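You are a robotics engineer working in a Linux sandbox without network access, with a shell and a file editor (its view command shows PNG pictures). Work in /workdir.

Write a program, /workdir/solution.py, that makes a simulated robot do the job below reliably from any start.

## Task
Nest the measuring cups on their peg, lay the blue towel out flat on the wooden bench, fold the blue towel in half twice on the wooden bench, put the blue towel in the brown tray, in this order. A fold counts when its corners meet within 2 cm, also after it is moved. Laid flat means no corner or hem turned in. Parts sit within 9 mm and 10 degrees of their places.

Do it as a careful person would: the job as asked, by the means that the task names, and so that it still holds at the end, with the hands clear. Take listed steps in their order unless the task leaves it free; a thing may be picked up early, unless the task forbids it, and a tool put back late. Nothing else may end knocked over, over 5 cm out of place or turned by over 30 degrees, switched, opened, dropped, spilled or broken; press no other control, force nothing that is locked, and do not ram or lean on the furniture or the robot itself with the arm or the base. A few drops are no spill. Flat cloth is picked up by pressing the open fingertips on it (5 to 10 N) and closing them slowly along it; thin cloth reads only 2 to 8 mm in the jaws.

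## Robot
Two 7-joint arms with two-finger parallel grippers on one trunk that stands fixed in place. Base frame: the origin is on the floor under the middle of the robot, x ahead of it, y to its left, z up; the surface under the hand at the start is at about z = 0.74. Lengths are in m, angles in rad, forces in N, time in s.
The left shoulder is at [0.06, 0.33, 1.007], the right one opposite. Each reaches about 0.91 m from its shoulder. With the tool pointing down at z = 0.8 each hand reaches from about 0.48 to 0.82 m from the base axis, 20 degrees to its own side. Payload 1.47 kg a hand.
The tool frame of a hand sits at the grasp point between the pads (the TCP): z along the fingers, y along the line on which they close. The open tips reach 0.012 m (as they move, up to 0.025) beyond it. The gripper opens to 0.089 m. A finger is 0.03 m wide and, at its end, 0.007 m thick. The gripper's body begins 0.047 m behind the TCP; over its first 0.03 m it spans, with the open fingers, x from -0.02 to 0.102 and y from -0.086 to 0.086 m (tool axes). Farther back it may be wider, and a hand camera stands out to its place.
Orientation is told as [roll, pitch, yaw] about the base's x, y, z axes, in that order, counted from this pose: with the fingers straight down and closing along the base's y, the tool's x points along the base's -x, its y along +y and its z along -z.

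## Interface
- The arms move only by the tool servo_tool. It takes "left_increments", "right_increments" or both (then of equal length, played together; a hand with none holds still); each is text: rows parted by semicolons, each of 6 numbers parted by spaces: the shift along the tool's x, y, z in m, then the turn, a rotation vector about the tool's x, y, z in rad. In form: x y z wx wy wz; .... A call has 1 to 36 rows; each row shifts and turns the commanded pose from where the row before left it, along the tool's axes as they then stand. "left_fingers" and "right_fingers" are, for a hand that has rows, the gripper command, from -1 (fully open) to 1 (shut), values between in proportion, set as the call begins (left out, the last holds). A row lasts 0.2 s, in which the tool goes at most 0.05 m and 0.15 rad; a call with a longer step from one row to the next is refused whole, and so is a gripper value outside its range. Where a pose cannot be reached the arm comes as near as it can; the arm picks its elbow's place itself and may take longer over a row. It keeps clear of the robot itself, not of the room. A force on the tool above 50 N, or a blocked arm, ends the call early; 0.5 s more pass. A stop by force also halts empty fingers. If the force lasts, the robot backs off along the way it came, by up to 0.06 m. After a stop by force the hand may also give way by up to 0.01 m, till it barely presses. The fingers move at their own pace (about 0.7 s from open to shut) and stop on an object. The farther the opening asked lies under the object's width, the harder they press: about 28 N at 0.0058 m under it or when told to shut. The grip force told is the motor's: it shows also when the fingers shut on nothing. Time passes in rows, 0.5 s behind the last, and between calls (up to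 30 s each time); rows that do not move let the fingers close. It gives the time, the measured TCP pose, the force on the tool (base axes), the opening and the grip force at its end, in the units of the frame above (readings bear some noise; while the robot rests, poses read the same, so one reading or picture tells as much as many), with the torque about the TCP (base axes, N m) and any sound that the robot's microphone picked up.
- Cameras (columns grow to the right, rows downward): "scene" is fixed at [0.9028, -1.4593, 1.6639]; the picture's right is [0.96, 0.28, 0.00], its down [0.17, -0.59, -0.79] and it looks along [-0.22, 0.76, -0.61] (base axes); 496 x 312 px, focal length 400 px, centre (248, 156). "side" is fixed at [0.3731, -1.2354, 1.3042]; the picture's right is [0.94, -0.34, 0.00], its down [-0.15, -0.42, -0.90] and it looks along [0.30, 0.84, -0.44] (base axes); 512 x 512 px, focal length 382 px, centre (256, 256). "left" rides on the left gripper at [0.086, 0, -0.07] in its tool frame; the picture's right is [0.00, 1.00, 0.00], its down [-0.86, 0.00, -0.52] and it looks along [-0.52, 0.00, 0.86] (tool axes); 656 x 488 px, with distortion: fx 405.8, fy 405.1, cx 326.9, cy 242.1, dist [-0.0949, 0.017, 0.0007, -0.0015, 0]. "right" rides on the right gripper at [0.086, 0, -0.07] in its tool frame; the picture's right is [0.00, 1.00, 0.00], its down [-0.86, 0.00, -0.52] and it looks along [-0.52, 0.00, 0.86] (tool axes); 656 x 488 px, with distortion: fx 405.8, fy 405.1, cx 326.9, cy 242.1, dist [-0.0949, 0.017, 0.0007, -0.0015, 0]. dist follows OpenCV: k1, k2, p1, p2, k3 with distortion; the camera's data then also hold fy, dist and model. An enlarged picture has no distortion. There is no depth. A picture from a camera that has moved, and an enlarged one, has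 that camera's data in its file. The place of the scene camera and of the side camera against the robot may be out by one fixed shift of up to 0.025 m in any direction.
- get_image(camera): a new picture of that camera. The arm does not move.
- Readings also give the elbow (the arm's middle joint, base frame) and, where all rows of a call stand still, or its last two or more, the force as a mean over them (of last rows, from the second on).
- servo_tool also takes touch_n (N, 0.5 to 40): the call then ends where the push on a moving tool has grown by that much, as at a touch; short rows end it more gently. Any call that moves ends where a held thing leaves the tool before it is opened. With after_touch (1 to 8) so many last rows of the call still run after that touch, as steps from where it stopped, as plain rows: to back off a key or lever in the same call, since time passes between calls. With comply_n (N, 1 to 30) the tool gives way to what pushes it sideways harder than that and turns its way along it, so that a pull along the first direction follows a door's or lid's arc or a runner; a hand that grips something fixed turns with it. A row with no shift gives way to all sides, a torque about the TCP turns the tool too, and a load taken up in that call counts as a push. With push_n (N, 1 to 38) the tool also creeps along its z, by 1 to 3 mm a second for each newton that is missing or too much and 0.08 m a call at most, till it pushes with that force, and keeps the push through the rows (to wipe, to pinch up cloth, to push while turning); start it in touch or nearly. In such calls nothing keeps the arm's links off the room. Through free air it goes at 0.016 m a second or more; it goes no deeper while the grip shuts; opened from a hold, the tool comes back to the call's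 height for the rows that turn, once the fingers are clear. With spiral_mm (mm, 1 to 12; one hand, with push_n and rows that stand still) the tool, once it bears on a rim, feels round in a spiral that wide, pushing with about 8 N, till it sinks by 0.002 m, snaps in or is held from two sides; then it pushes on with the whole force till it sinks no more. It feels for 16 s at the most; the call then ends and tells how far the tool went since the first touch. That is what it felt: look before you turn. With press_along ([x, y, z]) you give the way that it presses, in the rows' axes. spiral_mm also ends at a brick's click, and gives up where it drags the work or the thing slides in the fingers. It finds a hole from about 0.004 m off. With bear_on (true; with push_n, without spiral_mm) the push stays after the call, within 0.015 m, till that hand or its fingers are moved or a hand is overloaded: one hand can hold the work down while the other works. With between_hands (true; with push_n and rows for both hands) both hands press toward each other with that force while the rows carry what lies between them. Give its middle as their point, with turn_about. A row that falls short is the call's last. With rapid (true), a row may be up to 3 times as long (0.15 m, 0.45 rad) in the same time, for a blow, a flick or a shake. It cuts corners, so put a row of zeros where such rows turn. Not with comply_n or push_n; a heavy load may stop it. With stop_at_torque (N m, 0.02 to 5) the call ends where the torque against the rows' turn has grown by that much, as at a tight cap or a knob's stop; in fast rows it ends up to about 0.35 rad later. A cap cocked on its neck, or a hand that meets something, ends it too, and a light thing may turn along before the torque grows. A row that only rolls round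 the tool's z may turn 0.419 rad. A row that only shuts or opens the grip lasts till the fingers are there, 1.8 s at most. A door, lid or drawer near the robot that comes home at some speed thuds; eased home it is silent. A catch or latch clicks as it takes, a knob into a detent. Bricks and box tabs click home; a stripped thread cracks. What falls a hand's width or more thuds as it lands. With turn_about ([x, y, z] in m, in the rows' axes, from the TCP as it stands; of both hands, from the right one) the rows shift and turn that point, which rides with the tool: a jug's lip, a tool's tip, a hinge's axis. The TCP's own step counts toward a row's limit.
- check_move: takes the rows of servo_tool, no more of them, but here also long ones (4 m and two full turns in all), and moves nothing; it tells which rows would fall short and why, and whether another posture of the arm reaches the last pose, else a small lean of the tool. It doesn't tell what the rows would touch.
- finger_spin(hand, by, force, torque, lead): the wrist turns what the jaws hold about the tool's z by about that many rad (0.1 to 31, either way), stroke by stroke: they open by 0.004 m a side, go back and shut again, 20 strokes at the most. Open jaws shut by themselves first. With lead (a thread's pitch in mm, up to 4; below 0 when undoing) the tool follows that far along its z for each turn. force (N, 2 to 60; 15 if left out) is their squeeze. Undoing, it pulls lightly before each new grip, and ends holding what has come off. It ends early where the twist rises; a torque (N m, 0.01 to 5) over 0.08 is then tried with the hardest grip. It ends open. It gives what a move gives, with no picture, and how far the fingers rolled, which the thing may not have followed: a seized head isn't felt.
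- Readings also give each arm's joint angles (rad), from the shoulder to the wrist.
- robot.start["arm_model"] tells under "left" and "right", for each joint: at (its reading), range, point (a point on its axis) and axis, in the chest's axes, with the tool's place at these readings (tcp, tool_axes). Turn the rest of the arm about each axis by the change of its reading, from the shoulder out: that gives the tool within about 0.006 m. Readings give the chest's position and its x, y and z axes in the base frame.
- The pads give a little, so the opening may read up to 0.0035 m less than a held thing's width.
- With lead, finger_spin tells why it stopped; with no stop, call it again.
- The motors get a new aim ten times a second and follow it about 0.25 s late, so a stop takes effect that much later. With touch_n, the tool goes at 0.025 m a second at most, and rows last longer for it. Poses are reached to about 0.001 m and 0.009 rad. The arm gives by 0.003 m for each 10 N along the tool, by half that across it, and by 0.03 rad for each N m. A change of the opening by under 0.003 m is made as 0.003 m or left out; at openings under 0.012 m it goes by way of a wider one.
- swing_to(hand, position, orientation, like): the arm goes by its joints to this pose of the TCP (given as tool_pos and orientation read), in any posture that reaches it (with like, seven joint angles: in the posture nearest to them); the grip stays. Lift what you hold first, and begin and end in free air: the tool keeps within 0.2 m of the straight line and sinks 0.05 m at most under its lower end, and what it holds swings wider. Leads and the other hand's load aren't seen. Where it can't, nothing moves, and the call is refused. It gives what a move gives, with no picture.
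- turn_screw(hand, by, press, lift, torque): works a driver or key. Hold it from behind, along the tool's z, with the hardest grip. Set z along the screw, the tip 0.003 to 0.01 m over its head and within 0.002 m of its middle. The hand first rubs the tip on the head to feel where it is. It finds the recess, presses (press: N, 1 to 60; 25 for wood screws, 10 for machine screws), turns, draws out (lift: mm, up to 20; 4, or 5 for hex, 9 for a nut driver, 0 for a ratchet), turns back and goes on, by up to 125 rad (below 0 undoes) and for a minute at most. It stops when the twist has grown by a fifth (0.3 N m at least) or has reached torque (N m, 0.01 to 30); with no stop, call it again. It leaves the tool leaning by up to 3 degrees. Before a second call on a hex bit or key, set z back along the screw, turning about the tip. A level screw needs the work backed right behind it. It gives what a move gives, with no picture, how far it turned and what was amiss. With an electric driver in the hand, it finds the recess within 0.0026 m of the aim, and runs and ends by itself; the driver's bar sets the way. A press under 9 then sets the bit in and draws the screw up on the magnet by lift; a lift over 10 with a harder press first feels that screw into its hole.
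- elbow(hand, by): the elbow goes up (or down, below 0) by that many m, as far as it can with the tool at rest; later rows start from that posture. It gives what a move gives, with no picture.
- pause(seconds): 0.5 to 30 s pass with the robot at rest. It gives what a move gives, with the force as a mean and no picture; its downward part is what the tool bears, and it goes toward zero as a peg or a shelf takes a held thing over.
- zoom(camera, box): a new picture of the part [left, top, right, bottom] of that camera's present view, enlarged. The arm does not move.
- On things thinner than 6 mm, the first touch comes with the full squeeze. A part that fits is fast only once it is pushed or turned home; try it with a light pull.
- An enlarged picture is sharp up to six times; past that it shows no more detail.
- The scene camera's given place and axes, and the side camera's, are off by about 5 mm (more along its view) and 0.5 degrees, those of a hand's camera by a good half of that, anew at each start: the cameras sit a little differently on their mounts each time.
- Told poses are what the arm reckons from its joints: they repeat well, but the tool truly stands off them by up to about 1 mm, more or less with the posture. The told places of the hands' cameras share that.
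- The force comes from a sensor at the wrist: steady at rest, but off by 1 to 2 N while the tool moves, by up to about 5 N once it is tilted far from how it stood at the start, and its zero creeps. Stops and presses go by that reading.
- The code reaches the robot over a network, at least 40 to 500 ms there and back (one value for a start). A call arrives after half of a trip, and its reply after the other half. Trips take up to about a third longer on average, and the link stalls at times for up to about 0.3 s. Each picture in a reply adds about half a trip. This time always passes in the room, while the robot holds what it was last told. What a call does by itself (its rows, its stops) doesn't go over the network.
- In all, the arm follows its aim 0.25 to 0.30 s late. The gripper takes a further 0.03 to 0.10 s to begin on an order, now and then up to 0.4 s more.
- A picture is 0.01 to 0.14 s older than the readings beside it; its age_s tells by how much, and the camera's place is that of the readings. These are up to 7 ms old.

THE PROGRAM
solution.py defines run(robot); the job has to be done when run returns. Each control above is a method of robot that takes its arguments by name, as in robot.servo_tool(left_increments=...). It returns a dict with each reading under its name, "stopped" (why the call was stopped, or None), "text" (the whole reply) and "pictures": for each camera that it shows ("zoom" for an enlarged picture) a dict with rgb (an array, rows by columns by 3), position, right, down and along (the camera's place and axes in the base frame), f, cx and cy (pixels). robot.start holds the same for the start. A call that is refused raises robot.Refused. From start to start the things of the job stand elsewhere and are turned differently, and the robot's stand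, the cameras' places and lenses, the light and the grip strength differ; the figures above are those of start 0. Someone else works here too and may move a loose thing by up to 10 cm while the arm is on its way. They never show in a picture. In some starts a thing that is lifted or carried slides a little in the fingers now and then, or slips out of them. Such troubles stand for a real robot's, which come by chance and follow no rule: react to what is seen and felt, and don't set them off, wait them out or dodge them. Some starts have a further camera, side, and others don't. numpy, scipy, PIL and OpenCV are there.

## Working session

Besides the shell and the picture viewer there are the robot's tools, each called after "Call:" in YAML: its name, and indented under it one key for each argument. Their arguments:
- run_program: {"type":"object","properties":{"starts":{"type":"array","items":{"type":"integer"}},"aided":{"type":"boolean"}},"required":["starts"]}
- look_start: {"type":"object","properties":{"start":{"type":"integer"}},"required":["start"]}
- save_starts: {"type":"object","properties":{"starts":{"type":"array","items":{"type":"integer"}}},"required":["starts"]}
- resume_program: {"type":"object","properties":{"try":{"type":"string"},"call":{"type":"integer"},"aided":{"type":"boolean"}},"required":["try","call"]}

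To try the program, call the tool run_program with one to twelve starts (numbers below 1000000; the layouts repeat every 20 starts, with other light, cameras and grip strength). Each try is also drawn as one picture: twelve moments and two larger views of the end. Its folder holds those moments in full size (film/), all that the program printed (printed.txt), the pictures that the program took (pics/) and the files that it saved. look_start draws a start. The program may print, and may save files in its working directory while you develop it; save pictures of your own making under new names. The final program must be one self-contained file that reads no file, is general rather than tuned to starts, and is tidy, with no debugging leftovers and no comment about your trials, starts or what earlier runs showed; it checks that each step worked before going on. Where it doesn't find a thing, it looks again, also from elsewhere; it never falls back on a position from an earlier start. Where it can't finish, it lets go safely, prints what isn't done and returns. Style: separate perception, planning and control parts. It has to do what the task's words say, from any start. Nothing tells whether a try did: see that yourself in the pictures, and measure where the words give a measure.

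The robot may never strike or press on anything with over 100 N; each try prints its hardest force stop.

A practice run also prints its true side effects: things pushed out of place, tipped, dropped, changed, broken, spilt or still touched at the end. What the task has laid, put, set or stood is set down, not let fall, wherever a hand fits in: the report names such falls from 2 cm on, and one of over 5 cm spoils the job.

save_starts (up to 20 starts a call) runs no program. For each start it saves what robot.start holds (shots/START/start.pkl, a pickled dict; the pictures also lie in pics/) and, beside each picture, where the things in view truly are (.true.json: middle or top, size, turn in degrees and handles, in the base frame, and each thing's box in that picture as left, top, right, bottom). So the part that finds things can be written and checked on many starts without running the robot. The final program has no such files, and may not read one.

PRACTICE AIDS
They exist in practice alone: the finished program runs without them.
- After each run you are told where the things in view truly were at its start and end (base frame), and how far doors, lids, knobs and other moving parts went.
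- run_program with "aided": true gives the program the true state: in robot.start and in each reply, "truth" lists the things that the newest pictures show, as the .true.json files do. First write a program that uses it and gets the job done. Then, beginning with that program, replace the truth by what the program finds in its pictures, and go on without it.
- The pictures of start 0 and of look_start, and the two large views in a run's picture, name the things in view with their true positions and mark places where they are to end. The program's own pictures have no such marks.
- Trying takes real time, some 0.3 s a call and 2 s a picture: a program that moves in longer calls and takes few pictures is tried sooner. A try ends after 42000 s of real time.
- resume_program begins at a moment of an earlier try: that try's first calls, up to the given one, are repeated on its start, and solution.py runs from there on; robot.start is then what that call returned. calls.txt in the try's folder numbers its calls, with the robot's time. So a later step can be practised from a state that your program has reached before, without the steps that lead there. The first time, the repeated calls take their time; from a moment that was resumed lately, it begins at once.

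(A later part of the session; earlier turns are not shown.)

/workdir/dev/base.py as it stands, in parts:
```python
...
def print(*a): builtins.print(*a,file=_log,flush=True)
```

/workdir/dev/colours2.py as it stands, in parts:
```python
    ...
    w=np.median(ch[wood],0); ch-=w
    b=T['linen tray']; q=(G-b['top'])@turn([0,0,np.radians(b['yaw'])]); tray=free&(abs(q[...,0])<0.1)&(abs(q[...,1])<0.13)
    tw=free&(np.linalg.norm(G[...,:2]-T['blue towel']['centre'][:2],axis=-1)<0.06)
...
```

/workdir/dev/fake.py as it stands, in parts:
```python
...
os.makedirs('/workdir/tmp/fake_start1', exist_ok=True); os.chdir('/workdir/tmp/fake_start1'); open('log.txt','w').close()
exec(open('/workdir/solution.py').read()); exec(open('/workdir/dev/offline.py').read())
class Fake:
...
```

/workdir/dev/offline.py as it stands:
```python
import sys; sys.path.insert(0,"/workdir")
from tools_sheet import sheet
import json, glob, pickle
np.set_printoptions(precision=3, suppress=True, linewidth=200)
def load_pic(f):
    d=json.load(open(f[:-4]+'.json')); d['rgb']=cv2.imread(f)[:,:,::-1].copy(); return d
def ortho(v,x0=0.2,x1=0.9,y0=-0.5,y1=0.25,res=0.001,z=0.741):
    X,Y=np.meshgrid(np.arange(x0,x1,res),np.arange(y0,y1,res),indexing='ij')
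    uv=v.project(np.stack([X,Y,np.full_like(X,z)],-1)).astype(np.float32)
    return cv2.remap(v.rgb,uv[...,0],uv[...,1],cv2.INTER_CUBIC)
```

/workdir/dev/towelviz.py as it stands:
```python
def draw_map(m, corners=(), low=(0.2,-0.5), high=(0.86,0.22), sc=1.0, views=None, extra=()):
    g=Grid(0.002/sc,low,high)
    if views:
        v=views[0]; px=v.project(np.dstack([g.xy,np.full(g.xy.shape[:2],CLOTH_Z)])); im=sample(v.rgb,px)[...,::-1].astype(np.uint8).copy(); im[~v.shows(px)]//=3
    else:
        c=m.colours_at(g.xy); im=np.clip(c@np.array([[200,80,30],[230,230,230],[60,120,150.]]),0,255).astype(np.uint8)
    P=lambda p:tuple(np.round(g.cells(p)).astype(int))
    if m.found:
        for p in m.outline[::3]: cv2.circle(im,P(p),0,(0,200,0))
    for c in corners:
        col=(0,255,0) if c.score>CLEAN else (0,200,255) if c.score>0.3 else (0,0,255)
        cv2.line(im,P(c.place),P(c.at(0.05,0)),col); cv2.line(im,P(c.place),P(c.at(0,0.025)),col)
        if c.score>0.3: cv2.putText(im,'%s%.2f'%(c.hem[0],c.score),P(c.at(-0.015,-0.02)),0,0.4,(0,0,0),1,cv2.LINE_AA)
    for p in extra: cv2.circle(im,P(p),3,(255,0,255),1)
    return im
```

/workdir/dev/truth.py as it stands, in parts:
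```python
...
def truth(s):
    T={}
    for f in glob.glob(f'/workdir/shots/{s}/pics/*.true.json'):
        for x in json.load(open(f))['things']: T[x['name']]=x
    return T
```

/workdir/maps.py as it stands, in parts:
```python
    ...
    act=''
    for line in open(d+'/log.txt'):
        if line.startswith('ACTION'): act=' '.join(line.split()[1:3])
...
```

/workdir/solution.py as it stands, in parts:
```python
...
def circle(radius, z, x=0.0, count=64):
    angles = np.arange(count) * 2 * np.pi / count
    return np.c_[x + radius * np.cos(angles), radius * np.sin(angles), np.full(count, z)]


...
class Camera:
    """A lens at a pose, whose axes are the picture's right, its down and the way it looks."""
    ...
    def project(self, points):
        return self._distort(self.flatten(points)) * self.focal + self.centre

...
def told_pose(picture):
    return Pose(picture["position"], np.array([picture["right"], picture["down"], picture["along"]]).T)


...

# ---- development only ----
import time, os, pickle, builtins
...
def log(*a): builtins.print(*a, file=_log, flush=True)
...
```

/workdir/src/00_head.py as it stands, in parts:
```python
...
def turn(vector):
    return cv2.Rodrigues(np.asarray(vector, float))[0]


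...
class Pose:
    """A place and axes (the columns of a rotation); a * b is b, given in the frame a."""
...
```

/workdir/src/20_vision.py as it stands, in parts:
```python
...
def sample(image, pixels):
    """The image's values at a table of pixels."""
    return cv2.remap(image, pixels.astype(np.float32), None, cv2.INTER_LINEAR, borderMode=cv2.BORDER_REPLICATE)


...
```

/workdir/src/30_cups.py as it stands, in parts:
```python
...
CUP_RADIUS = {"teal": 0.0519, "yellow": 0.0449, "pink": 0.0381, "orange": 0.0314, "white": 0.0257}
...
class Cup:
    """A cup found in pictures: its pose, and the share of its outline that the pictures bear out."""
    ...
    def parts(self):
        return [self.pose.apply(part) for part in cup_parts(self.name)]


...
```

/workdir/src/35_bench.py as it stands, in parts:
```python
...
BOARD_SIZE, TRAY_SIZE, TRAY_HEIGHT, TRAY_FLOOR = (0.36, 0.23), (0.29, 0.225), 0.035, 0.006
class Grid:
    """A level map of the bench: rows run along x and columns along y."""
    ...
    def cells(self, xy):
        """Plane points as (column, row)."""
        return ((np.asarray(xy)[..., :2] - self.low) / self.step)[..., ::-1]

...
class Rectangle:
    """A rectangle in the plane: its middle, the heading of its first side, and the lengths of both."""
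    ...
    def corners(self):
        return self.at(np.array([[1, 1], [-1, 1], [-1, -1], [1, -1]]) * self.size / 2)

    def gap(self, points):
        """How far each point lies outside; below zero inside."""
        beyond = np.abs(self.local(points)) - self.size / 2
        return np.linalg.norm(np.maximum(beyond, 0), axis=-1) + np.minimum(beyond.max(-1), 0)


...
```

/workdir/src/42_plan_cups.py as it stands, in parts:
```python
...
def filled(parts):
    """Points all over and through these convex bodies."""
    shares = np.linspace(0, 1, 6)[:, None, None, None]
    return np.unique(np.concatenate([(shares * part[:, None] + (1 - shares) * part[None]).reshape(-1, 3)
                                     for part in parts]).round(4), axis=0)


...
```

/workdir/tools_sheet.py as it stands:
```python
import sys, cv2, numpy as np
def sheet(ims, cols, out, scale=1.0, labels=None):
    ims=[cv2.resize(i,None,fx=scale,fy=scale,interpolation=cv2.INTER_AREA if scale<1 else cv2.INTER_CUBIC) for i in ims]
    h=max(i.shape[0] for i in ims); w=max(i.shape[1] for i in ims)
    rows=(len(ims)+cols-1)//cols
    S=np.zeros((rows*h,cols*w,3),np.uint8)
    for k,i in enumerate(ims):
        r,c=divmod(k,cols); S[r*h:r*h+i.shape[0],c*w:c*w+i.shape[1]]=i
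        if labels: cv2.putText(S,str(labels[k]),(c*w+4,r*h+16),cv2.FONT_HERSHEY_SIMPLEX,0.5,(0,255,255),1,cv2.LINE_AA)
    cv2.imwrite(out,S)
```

View /workdir/tmp/a.png

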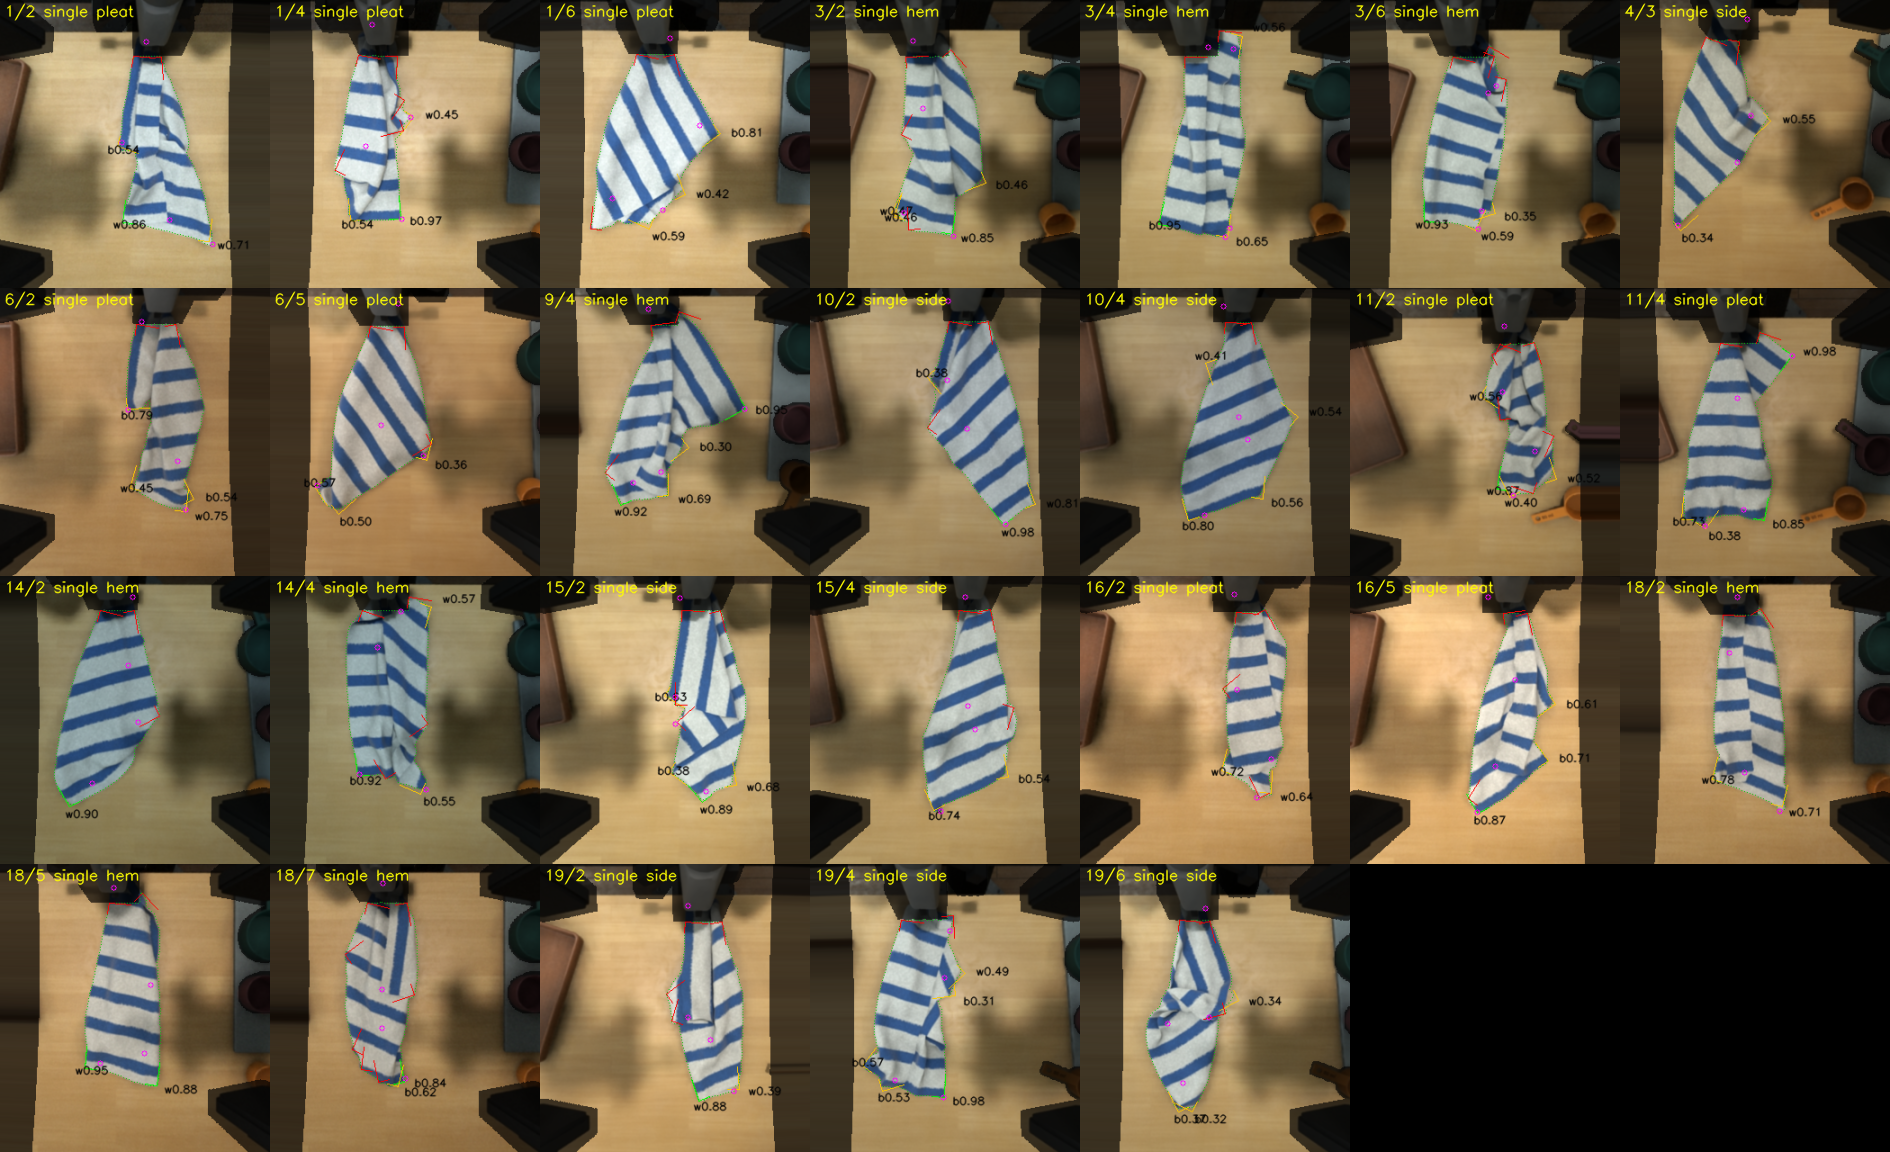

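```bash
cd /workdir && cat > dev/t5.py <<'E'
exec(open('/workdir/solution.py').read().split('# ---- development only')[0]); exec(open('/workdir/dev/offline.py').read()); exec(open('/workdir/dev/towelviz.py').read())
import re,ast
ims=[];L=[]
def look_pic(d,n,which=-1):
    last=None
    for line in open(d+'/log.txt'):
        m=re.match(r'#(\d+) get_image (left|right)',line)
        if m: last=m.groups()
        if line.startswith('LOOK %d '%n): return load_pic(glob.glob(f'{d}/pics/{int(last[0]):03d}_{last[1]}.png')[0]), np.array(ast.literal_eval(line[line.rindex('[['):]))
if __name__=='__main__':
  for s in (1,3,4,6,9,10,11,14,15,16,18,19):
    p,K=look_pic(f'/workdir/runs/015_start{s}',1); cam=Camera(p,told_pose(p)); px=cam.project(K); c=px.mean(0).astype(int)
    im=cv2.resize(np.pad(p['rgb'],((200,200),(200,200),(0,0)))[c[1]+60:c[1]+340,c[0]+60:c[0]+340,::-1],None,fx=1.6,fy=1.6,interpolation=cv2.INTER_CUBIC)
    for k,q in enumerate(px): q=((q-c+140)*1.6).astype(int); cv2.circle(im,tuple(q),4,(255,0,255),1); cv2.putText(im,str(k),tuple(q+5),0,0.5,(0,0,255),1)
    ims.append(im); L.append(s)
  sheet(ims,4,'/workdir/tmp/a.png',1,L)
E
rm tmp/a.png; python3 dev/t5.py
```

```text
Traceback (most recent call last):
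  File "/workdir/dev/t5.py", line 12, in <module>
    p,K=look_pic(f'/workdir/runs/015_start{s}',1); cam=Camera(p,told_pose(p)); px=cam.project(K); c=px.mean(0).astype(int)
        ~~~~~~~~^^^^^^^^^^^^^^^^^^^^^^^^^^^^^^^^^
  File "/workdir/dev/t5.py", line 9, in look_pic
    if line.startswith('LOOK %d '%n): return load_pic(glob.glob(f'{d}/pics/{int(last[0]):03d}_{last[1]}.png')[0]), np.array(ast.literal_eval(line[line.rindex('[['):]))
                                                      ~~~~~~~~~~~~~~~~~~~~~~~~~~~~~~~~~~~~~~~~~~~~~~~~~~~~~~~^^^
IndexError: list index out of range
```

View /workdir/tmp/a.png

```text
The path /workdir/tmp/a.png does not exist. Please provide a valid path.
```

```bash
cd /workdir && ls runs/015_start1/pics | grep png | tr '\n' ' '; grep -n "get_image\|LOOK" runs/015_start1/log.txt | cut -c1-60 | head -20; head -20 runs/015_start1/calls.txt | cut -c1-100; ls runs/015_start1
```

```text
000_left.png 000_right.png 000_scene.png 000_side.png 001_left.png 002_right.png 004_left.png 005_right.png 008_left.png 009_right.png 011_left.png 012_right.png 017_right.png 019_left.png 026_left.png 035_right.png 041_right.png 043_right.png 050_right.png 058_left.png 065_right.png 067_right.png 074_right.png 082_left.png 090_right.png 097_left.png 1:#1 get_image left
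2:#2 get_image right
4:#4 get_image left
5:#5 get_image right
7:#7 get_image left
8:#8 get_image right
10:#10 get_image left
11:#11 get_image right
15:#14 get_image right
16:LOOK 1 call 14 t=22 held {} area 0.044 open 0.29 [('0.94'
19:#16 get_image left
25:#21 get_image left
32:#27 get_image right
33:LOOK 2 call 27 t=54 held {'left': 'blue'} area 0.054 open
38:#32 get_image right
39:LOOK 3 call 32 t=61 held {} area 0.057 open 0.38 [('0.87'
42:#34 get_image right
48:#39 get_image right
55:#45 get_image left
56:LOOK 4 call 45 t=92 held {'right': 'white'} area 0.045 op
1 0.1 s get_image
2 0.5 s get_image
3 4.0 s servo_tool
4 4.2 s get_image
5 4.5 s get_image
6 7.8 s servo_tool
7 8.0 s get_image
8 8.3 s get_image
9 11.6 s servo_tool
10 11.8 s get_image
11 12.1 s get_image
12 15.8 s servo_tool
13 21.5 s servo_tool
14 21.7 s get_image
15 26.1 s servo_tool
16 26.3 s get_image
17 29.0 s servo_tool
18 30.5 s servo_tool
19 37.0 s servo_tool
20 38.2 s servo_tool
calls.txt
film
film.png
log.txt
map_01.png
map_02.png
map_03.png
map_04.png
map_05.png
map_06.png
map_07.png
pics
printed.txt
solution.py
```

```bash
cd /workdir && python3 - <<'E'
s=open('dev/t5.py').read()
a=s.index('def look_pic'); b=s.index("if __name__")
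s=s[:a]+'''def look_pic(d,n,back=0):
    F=[f for f in sorted(glob.glob(d+'/pics/*.png')) if '/000_' not in f]; k=-1
    for line in open(d+'/log.txt'):
        if re.match(r'#(\\d+) (get_image|zoom)',line): k+=1
        if line.startswith('LOOK %d '%n): return load_pic(F[k+back]), np.array(ast.literal_eval(line[line.rindex('[['):])) if '[[' in line else None
'''+s[b:]
open('dev/t5.py','w').write(s)
E
python3 dev/t5.py
```

```text
(no output)
```

View /workdir/tmp/a.png

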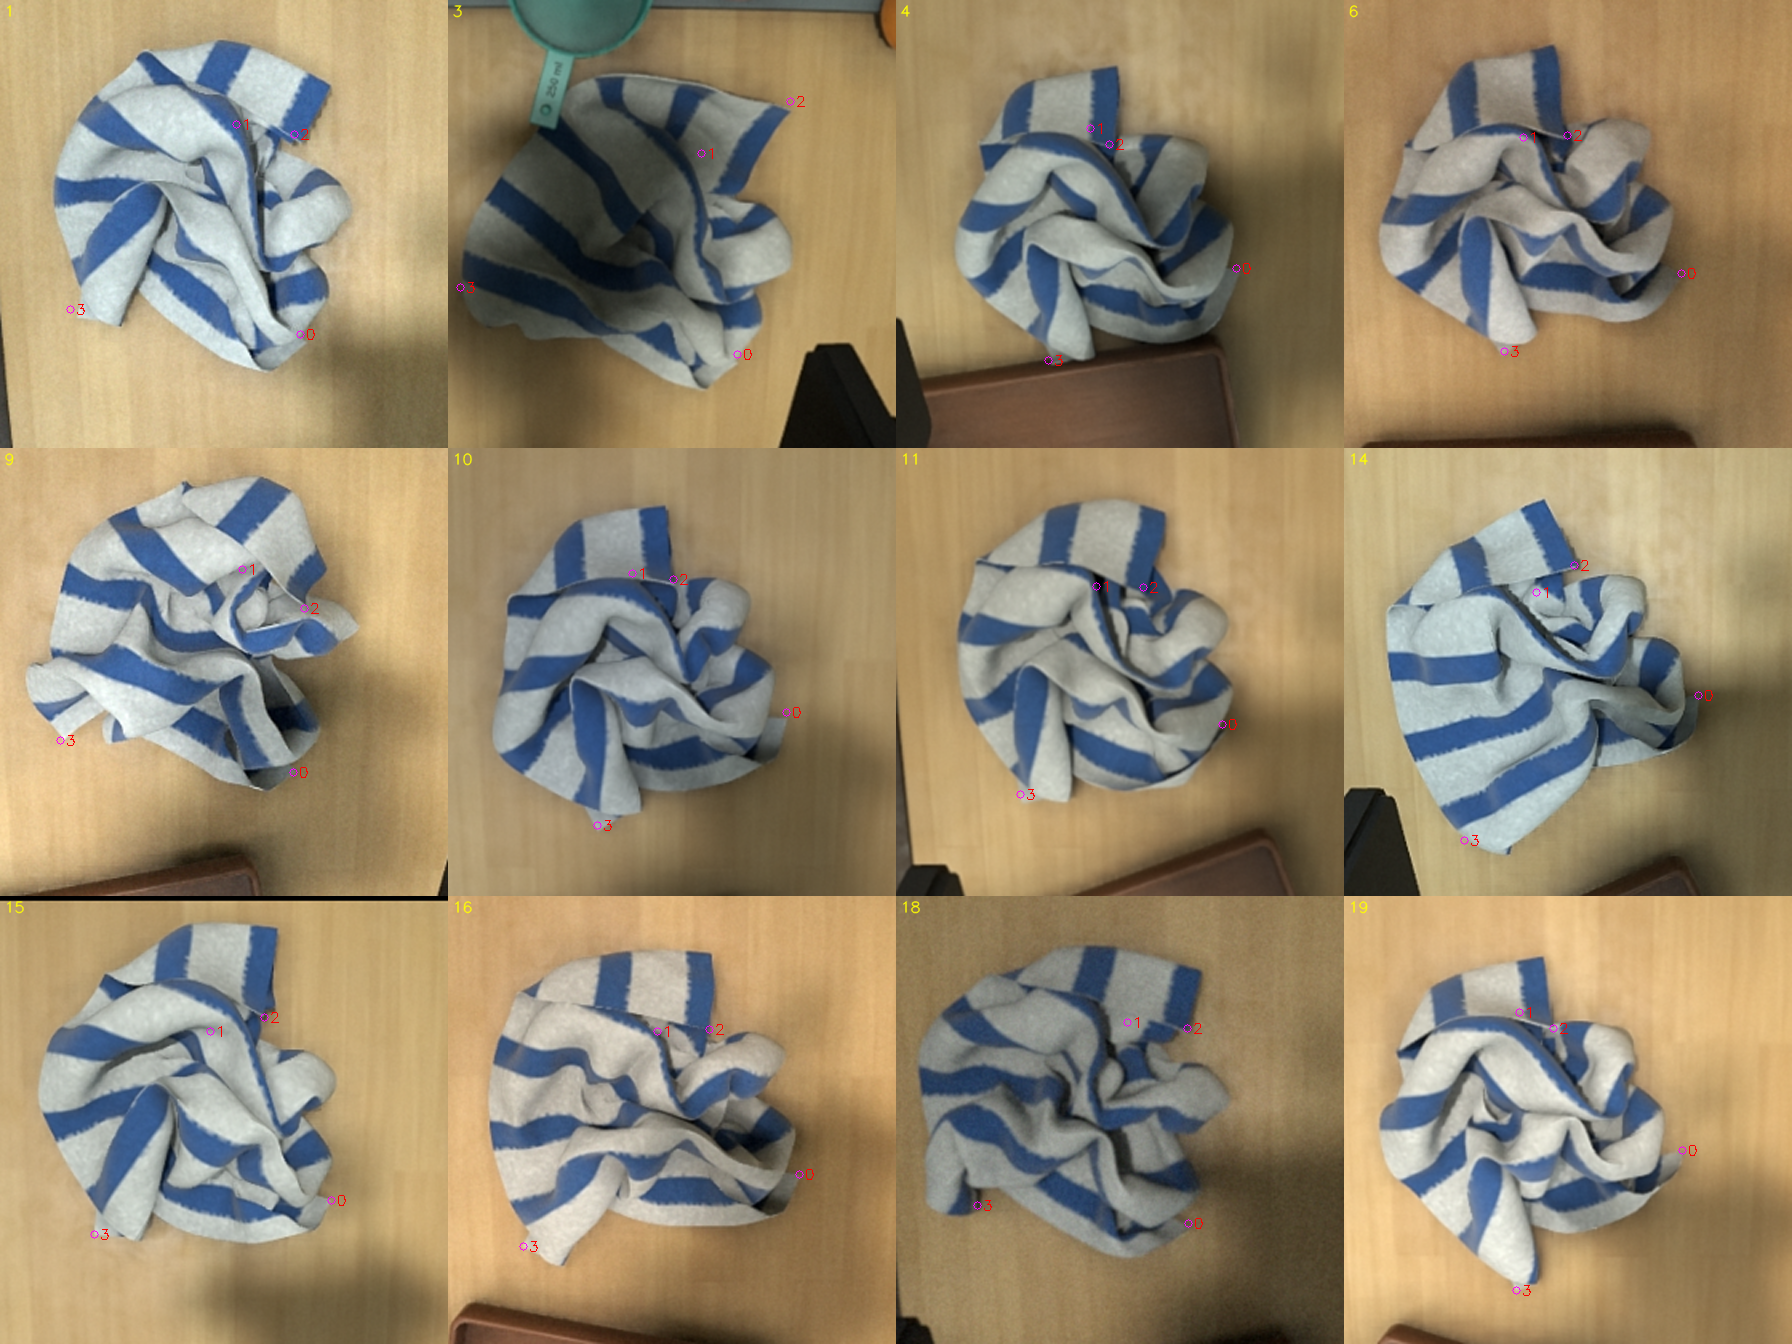

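```bash
cd /workdir && cat > dev/t6.py <<'E'
__name__='x'; exec(open('/workdir/dev/t5.py').read())
d='/workdir/runs/015_start9'
ims=[look_pic(d,5,k)[0]['rgb'][...,::-1] for k in (0,-3,-2,2)]+[look_pic(d,3,k)[0]['rgb'][...,::-1] for k in (1,2)]
sheet(ims,3,'/workdir/tmp/a.png',0.9)
E
rm tmp/a.png; python3 dev/t6.py; grep -A22 "ACTION second" runs/015_start9/log.txt | sed 's/ q\[[^]]*\]//g' | cut -c1-260; grep -h "over 50\|force" runs/015_start3/log.txt | cut -c1-300
```

```text
ACTION second
#56 t=101.3 w=5 servo[1]  l [ 0.476 -0.005  1.165] [-0.    0.37  1.57] F[-0.1  0.2 -0.4] op0.0888/0  
#57 t=104.2 w=13 swing[]  l [0.411 0.048 1.05 ] [0.   0.   2.47] F[-0.2 -0.2  0. ] op0.0888/0  
#58 t=106.7 w=11 servo[9] left_fin=-0.13 l [0.459 0.076 0.874] [ 0.    0.   -2.64] F[-0.2 -0.2  1. ] op0.0496/0  
#59 get_image left
  close left 0.98 [0. 0.] blue true#1 err [-1.  1.] z0.745
#60 t=108.6 w=7 servo[5]  l [0.458 0.076 0.77 ] [ 0.    0.   -2.64] F[-0.4 -0.1  0.1] op0.0496/0  
#61 t=110.1 w=6 servo[4] push_n=6 left_fin=-0.13 l [0.459 0.075 0.764] [ 0.01 -0.   -2.64] F[-1.1 -0.7  5.4] op0.0504/1  
#62 t=112.0 w=10 servo[4] push_n=6 left_fin=1.0 l [0.46  0.074 0.766] [ 0.01  0.   -2.63] F[ 0.7 -1.   5.6] op0.0028/28  
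#63 t=113.2 w=7 servo[2]  l [0.459 0.076 0.802] [ 0.    0.   -2.63] F[-0.4 -0.3  0. ] op0.0028/28  
#64 get_image left
  PINCH {'left': 0.0028}
#65 t=116.1 w=14 servo[9]  l [0.451 0.064 1.098] [-0.01  0.   -1.58] F[-0.1  0.  -0.6] op0.0028/28 | r [ 0.451 -0.18   1.1  ] [ 0.   -0.    1.57] F[-0.3  0.2 -0.2] op0.0024/28  
#66 t=117.6 w=7 servo[4]  l [0.451 0.064 1.249] [-0.    0.   -1.58] F[ 0.1 -0.2 -0.6] op0.0028/28 | r [ 0.45  -0.18   1.249] [ 0.   -0.    1.57] F[ 0.4 -0.1  0. ] op0.0024/28  
#67 t=118.8 w=6 servo[3] touch_n=3 l [0.451 0.074 1.25 ] [-0.   -0.   -1.57] F[ 0.2 -0.1 -0.6] op0.0028/28 | r [ 0.449 -0.189  1.25 ] [ 0.   -0.    1.57] F[-0.2  0.   0.1] op0.0024/28  
  SPAN 0.263 of 0.264 [ 0.2 -0.1 -0.6] [-0.2  0.   0.1]
#68 get_image scene
   TOWEL open 0.08 top 1.243 [[0.428, 0.112, 0.808], [0.45, 0.087, 1.221], [0.45, -0.209, 1.227], [0.434, -0.212, 0.811]] {}
#69 t=124.5 w=24 servo[23]  l [0.678 0.074 0.785] [ 0.    0.   -1.57] F[-0.6 -0.1 -0.7] op0.0028/28 | r [ 0.677 -0.19   0.785] [-0.    0.    1.57] F[-0.2  0.1 -0.5] op0.0024/28  
#70 t=125.8 w=4 servo[1] right_fi=-0.13 left_fin=-0.13 l [0.677 0.075 0.786] [ 0.    0.   -1.57] F[-0.4 -0.2 -0.1] op0.0500/0 | r [ 0.676 -0.191  0.785] [-0.    0.    1.57] F[-0.3 -0.2 -0.1] op0.0504/0  
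#71 t=127.8 w=4 servo[3]  l [0.678 0.074 0.899] [ 0.    0.   -1.57] F[-0.4  0.3 -0.3] op0.0500/0 | r [ 0.677 -0.191  0.9  ] [-0.    0.    1.57] F[-0.6  0.1  0. ] op0.0504/0  
#72 t=129.5 w=1 servo[1]  l [0.678 0.074 0.901] [ 0.    0.   -1.57] F[-0.4  0.2 -0.2] op0.0500/0 | r [ 0.677 -0.191  0.9  ] [-0.    0.    1.57] F[-0.2  0.   0.3] op0.0504/0  
#73 t=135.2 w=4 servo[24] right_fi=-1.0 left_fin=-1.0 l [0.359 0.401 1.08 ] [ 0.    0.   -3.14] F[-0.1  0.1  0.3] op0.0888/0 | r [ 0.477 -0.11   1.164] [ 0.    0.37 -1.57] F[-0.5 -0.3  0.2] op0.0884/0  
#73 t=151.5 w=1 servo[12] right_fi=-1.0 left_fin=-1.0 l [0.493 0.039 1.16 ] [0.1  0.32 1.98] F[ 2.  -3.5  0.1] op0.0888/0 q[ 0.6  0.  -0.1  1.5  0.3  1.4 -0.7] | r [ 0.405 -0.032  1.063] [ 0.05 -0.02 -2.08] F[-2.6  1.5 -1.2] op0.0888/0 q[ 0.8 -0.1 -0.   1.8 -0.1  1.4 -0.3] stopped in row 4 (right ha
#78 t=156.4 w=1 servo[9] right_fi=-1.0 left_fin=-1.0 l [0.482 0.056 1.159] [0.11 0.31 2.11] F[-0.5 -1.1  0.4] op0.0888/0 q[ 0.6 -0.1 -0.1  1.6  0.3  1.4 -0.6] | r [ 0.392 -0.019  1.058] [ 0.1  -0.01 -2.18] F[-0.1 -0.7  0.4] op0.0888/0 q[ 0.8 -0.1  0.   1.9 -0.1  1.3 -0.1] stopped in row 3 (right han
#80 t=158.1 w=1 servo[9] right_fi=-1.0 left_fin=-1.0 l [0.468 0.085 1.163] [0.13 0.31 2.3 ] F[-0.3  1.1  2.9] op0.0888/0 q[ 0.5 -0.2 -0.1  1.7  0.2  1.3 -0.4] | r [ 0.394 -0.01   1.062] [ 0.14 -0.02 -1.95] F[-1.8  2.1  1.1] op0.0888/0 q[ 0.8 -0.1  0.1  1.9 -0.1  1.3 -0.3] stopped in row 3 (left hand
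#85 t=162.9 w=1 servo[9] right_fi=-1.0 left_fin=-1.0 l [0.463 0.089 1.161] [0.14 0.3  2.4 ] F[-0.9  0.1  1.7] op0.0888/0 q[ 0.5 -0.2 -0.1  1.8  0.2  1.3 -0.3] | r [ 0.378 -0.003  1.057] [ 0.11  0.01 -2.15] F[-1.8  1.2  0.8] op0.0888/0 q[ 0.8 -0.1  0.1  1.9 -0.1  1.3 -0.1] stopped in row 3 (left hand
```

View /workdir/tmp/a.png

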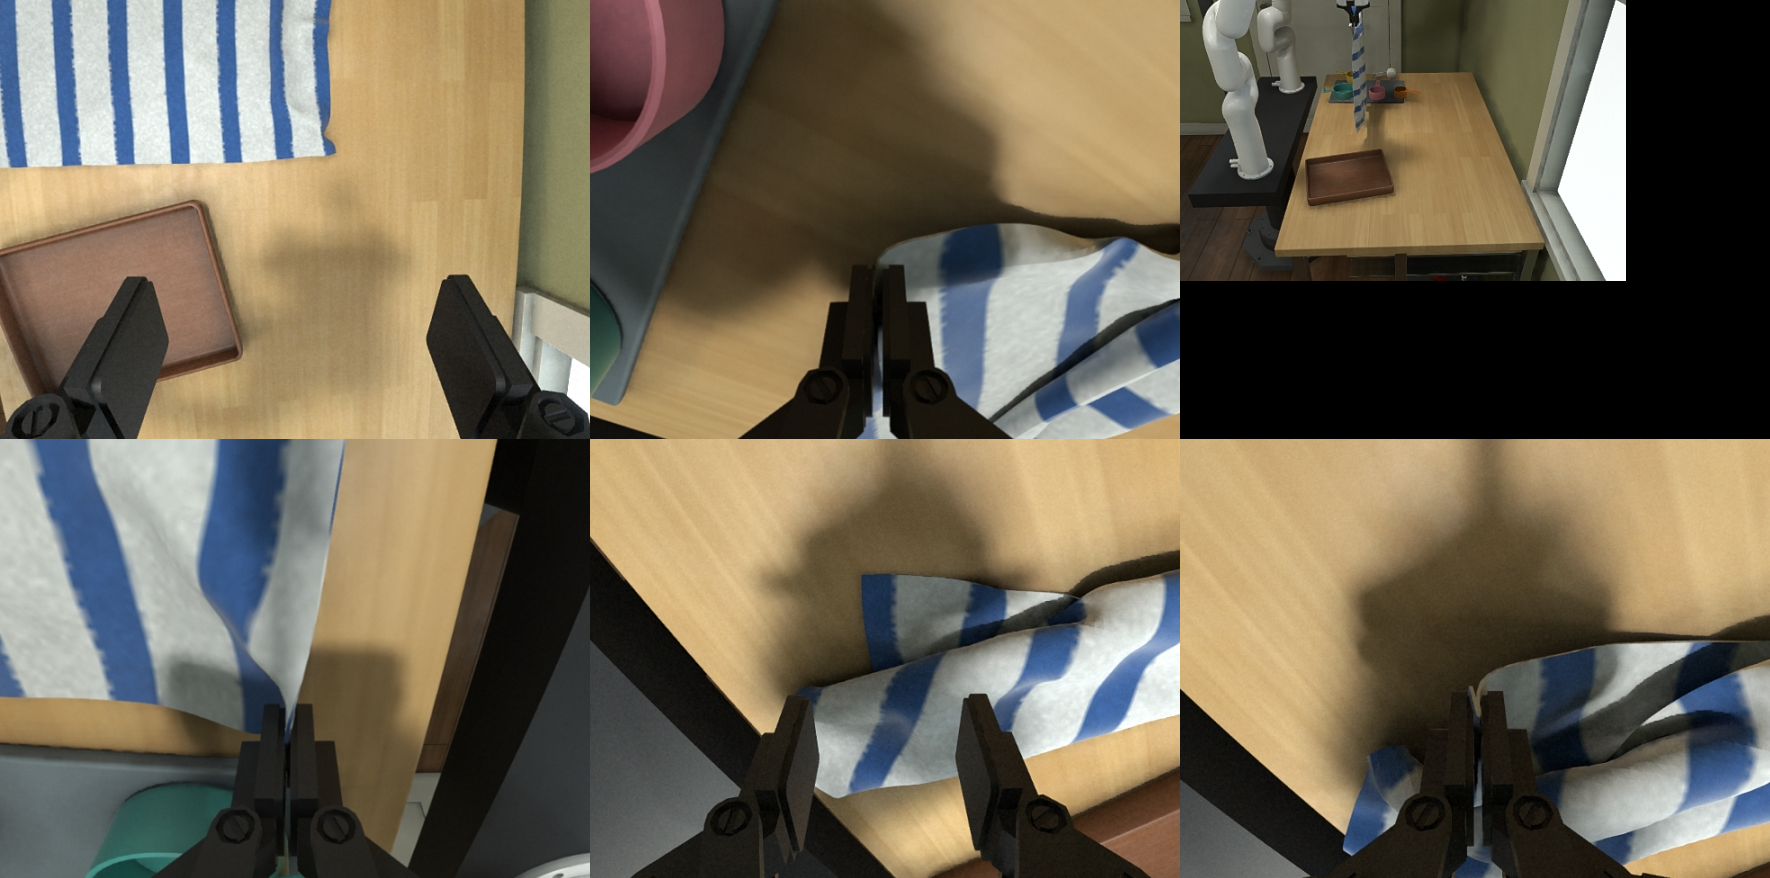

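```bash
cd /workdir && grep "LOOK 5" runs/015_start9/log.txt; grep -B3 -A3 "LOOK 5" runs/015_start9/log.txt | sed 's/ q\[[^]]*\]//g' | cut -c1-200; cat > dev/t6.py <<'E'
__name__='x'; exec(open('/workdir/dev/t5.py').read())
d='/workdir/runs/015_start9'
ims=[]
for k in (-1,0):
    p=look_pic(d,5,k)[0]; c=Camera(p,told_pose(p)); g=Grid(0.0007,(0.19,-0.27),(0.73,0.15)); im=sample(p['rgb'],c.project(np.dstack([g.xy,np.full(g.xy.shape[:2],0.741)])))
    ims.append(im[...,::-1].copy())
    if k==-1:
        for y in (-0.15,-0.05,0.05):
            col=im[:,int((y+0.27)/0.0007)-5:int((y+0.27)/0.0007)+5].astype(float).mean(1); h=np.log(col[:,2]/col[:,0]); cls=np.digitize(h,[-0.25,0.45]); e=np.flatnonzero(np.diff(cls)); print(y,np.round(0.19+0.0007*(e+0.5),4), cls[e+1])
sheet(ims,2,'/workdir/tmp/a.png',1)
E
rm tmp/a.png; python3 dev/t6.py
```

```text
LOOK 5 call 76 t=138 held {} area 0.148 open 0.96 [('0.97', 'white true#0 err [ 0. -3.] z0.743'), ('0.92', 'blue true#1 err [12.  1.] z0.757'), ('0.90', 'white true#3 err [ 0. -1.] z0.741')] [[0.271, 0.126, 0.743], [0.71, 0.096, 0.757], [0.711, -0.21, 0.741], [0.264, -0.21, 0.741]]
#74 get_image right
#75 t=138.1 w=2 servo[6] right_fi=-1.0 left_fin=-1.0 l [0.361 0.401 1.08 ] [ 0.   -0.   -3.14] F[-0.7 -0.1  0.1] op0.0888/0 | r [ 0.596 -0.275  1.137] [ 0.15  0.4  -1.54] F[-0.2 -0.1 -0.3] op0.0884/0 
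#76 get_image right
LOOK 5 call 76 t=138 held {} area 0.148 open 0.96 [('0.97', 'white true#0 err [ 0. -3.] z0.743'), ('0.92', 'blue true#1 err [12.  1.] z0.757'), ('0.90', 'white true#3 err [ 0. -1.] z0.741')] [[0.271, 
ACTION single hem 0.97 left 1 white true#0 err [ 0. -3.] z0.743
#77 t=142.8 w=3 servo[12] left_fin=-0.13 l [0.285 0.105 0.874] [-0.    0.    1.56] F[-0.5  0.1 -0.4] op0.0500/0 | r [ 0.36 -0.4   1.08] [ 0.   -0.   -3.14] F[-0.2 -0.3  0.2] op0.0884/0  
#78 get_image left
-0.15 [0.196 0.2   0.202 0.263 0.285 0.307 0.355 0.377 0.425 0.446 0.492 0.515 0.56  0.582 0.628 0.65  0.693 0.704 0.707] [0 1 0 1 2 1 2 1 2 1 2 1 2 1 2 1 2 1 0]
-0.05 [0.197 0.266 0.286 0.309 0.356 0.378 0.424 0.446 0.493 0.515 0.561 0.582 0.629 0.644 0.687 0.705 0.708] [0 1 2 1 2 1 2 1 2 1 2 1 2 1 2 1 0]
0.05 [0.269 0.29  0.311 0.359 0.381 0.426 0.449 0.496 0.519 0.565 0.587 0.633 0.656 0.703 0.72  0.722] [1 2 1 2 1 2 1 2 1 2 1 2 1 2 1 0]
```

View /workdir/tmp/a.png

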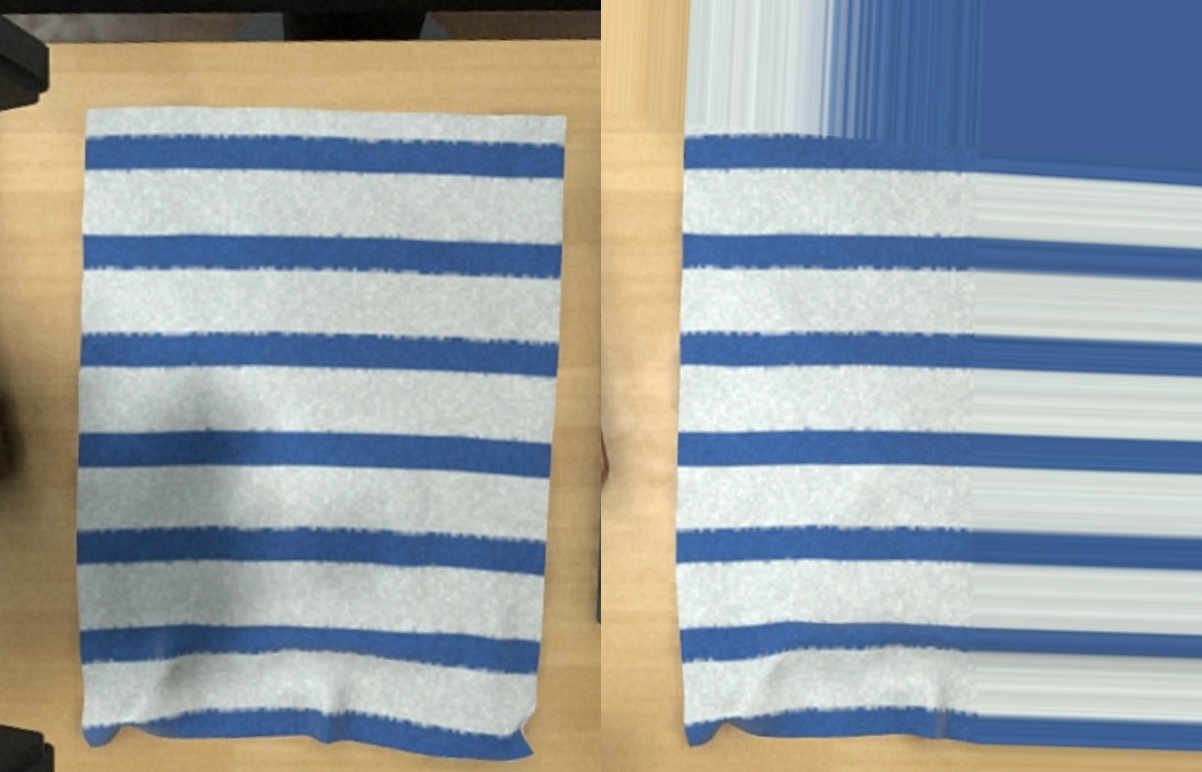

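```bash
cd /workdir && cat > dev/t7.py <<'E'
__name__='x'; exec(open('/workdir/dev/t5.py').read())
def true_scene(s):
    T={}
    for f in glob.glob(f'/workdir/shots/{s}/pics/*.true.json'):
        for t in json.load(open(f))['things']: T[t['name']]=t
    b,t,c,p=T['wooden bench'],T['linen tray'],T['cup board'],T['teal measuring cup']
    hd=np.radians(p['yaw']-90); R=turn([0,0,hd]); cc=np.array(p['centre'])-R[:,0]*(0.1035-CUP_RADIUS['teal'])/2; cc[2]=0.792
    return b['top'][0]-0.39, Rectangle(t['top'],np.radians(t['yaw']+90),TRAY_SIZE), Rectangle(c['centre'],np.radians(c['yaw']+90),BOARD_SIZE), Cup('teal',Pose(cc,R))
def ring(r,n=30):
    c=r.corners(); return np.concatenate([np.linspace(c[k],c[(k+1)%4],n) for k in range(4)])
if 1:
  ims=[];L=[]
  for s in range(20):
    e,tray,board,cup=true_scene(s); P=np.concatenate([ring(tray),ring(board)]); H=np.concatenate([filled([p])[:,:2] for p in cup.parts()[1:2]]+[cup.parts()[0][:64,:2]])
    best=max(((min(r.gap(P).min(),r.gap(H).min()-0.0)-0.03*abs(a),r) for a in np.arange(-0.4,0.41,0.05) for y in np.arange(-0.25,0.1,0.005) for dx in (0.01,) for r in [Rectangle((e+dx+0.225*np.cos(a)+0.168*abs(np.sin(a)),y),a,(0.45,0.336))]),key=lambda t:t[0])
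    r=best[1]; g=Grid(0.004,(0.2,-0.7),(0.9,0.5)); im=np.full(g.xy.shape[:2]+(3,),255,np.uint8); im[g.xy[...,0]<e]=128
    for pts,col in ((P,(0,0,0)),(H,(0,0,255)),(ring(r,80),(255,0,0))):
        for q in g.cells(pts): cv2.circle(im,tuple(q.round().astype(int)),0,col)
    cv2.putText(im,'%d gap %.3f/%.3f a%.2f y%.2f'%(s,r.gap(P).min(),r.gap(H).min(),r.angle,r.middle[1]),(5,168),0,0.45,(0,0,0))
    ims.append(im)
  sheet(ims,5,'/workdir/tmp/a.png',1)
E
rm tmp/a.png; python3 dev/t7.py
```

```text
(no output)
```

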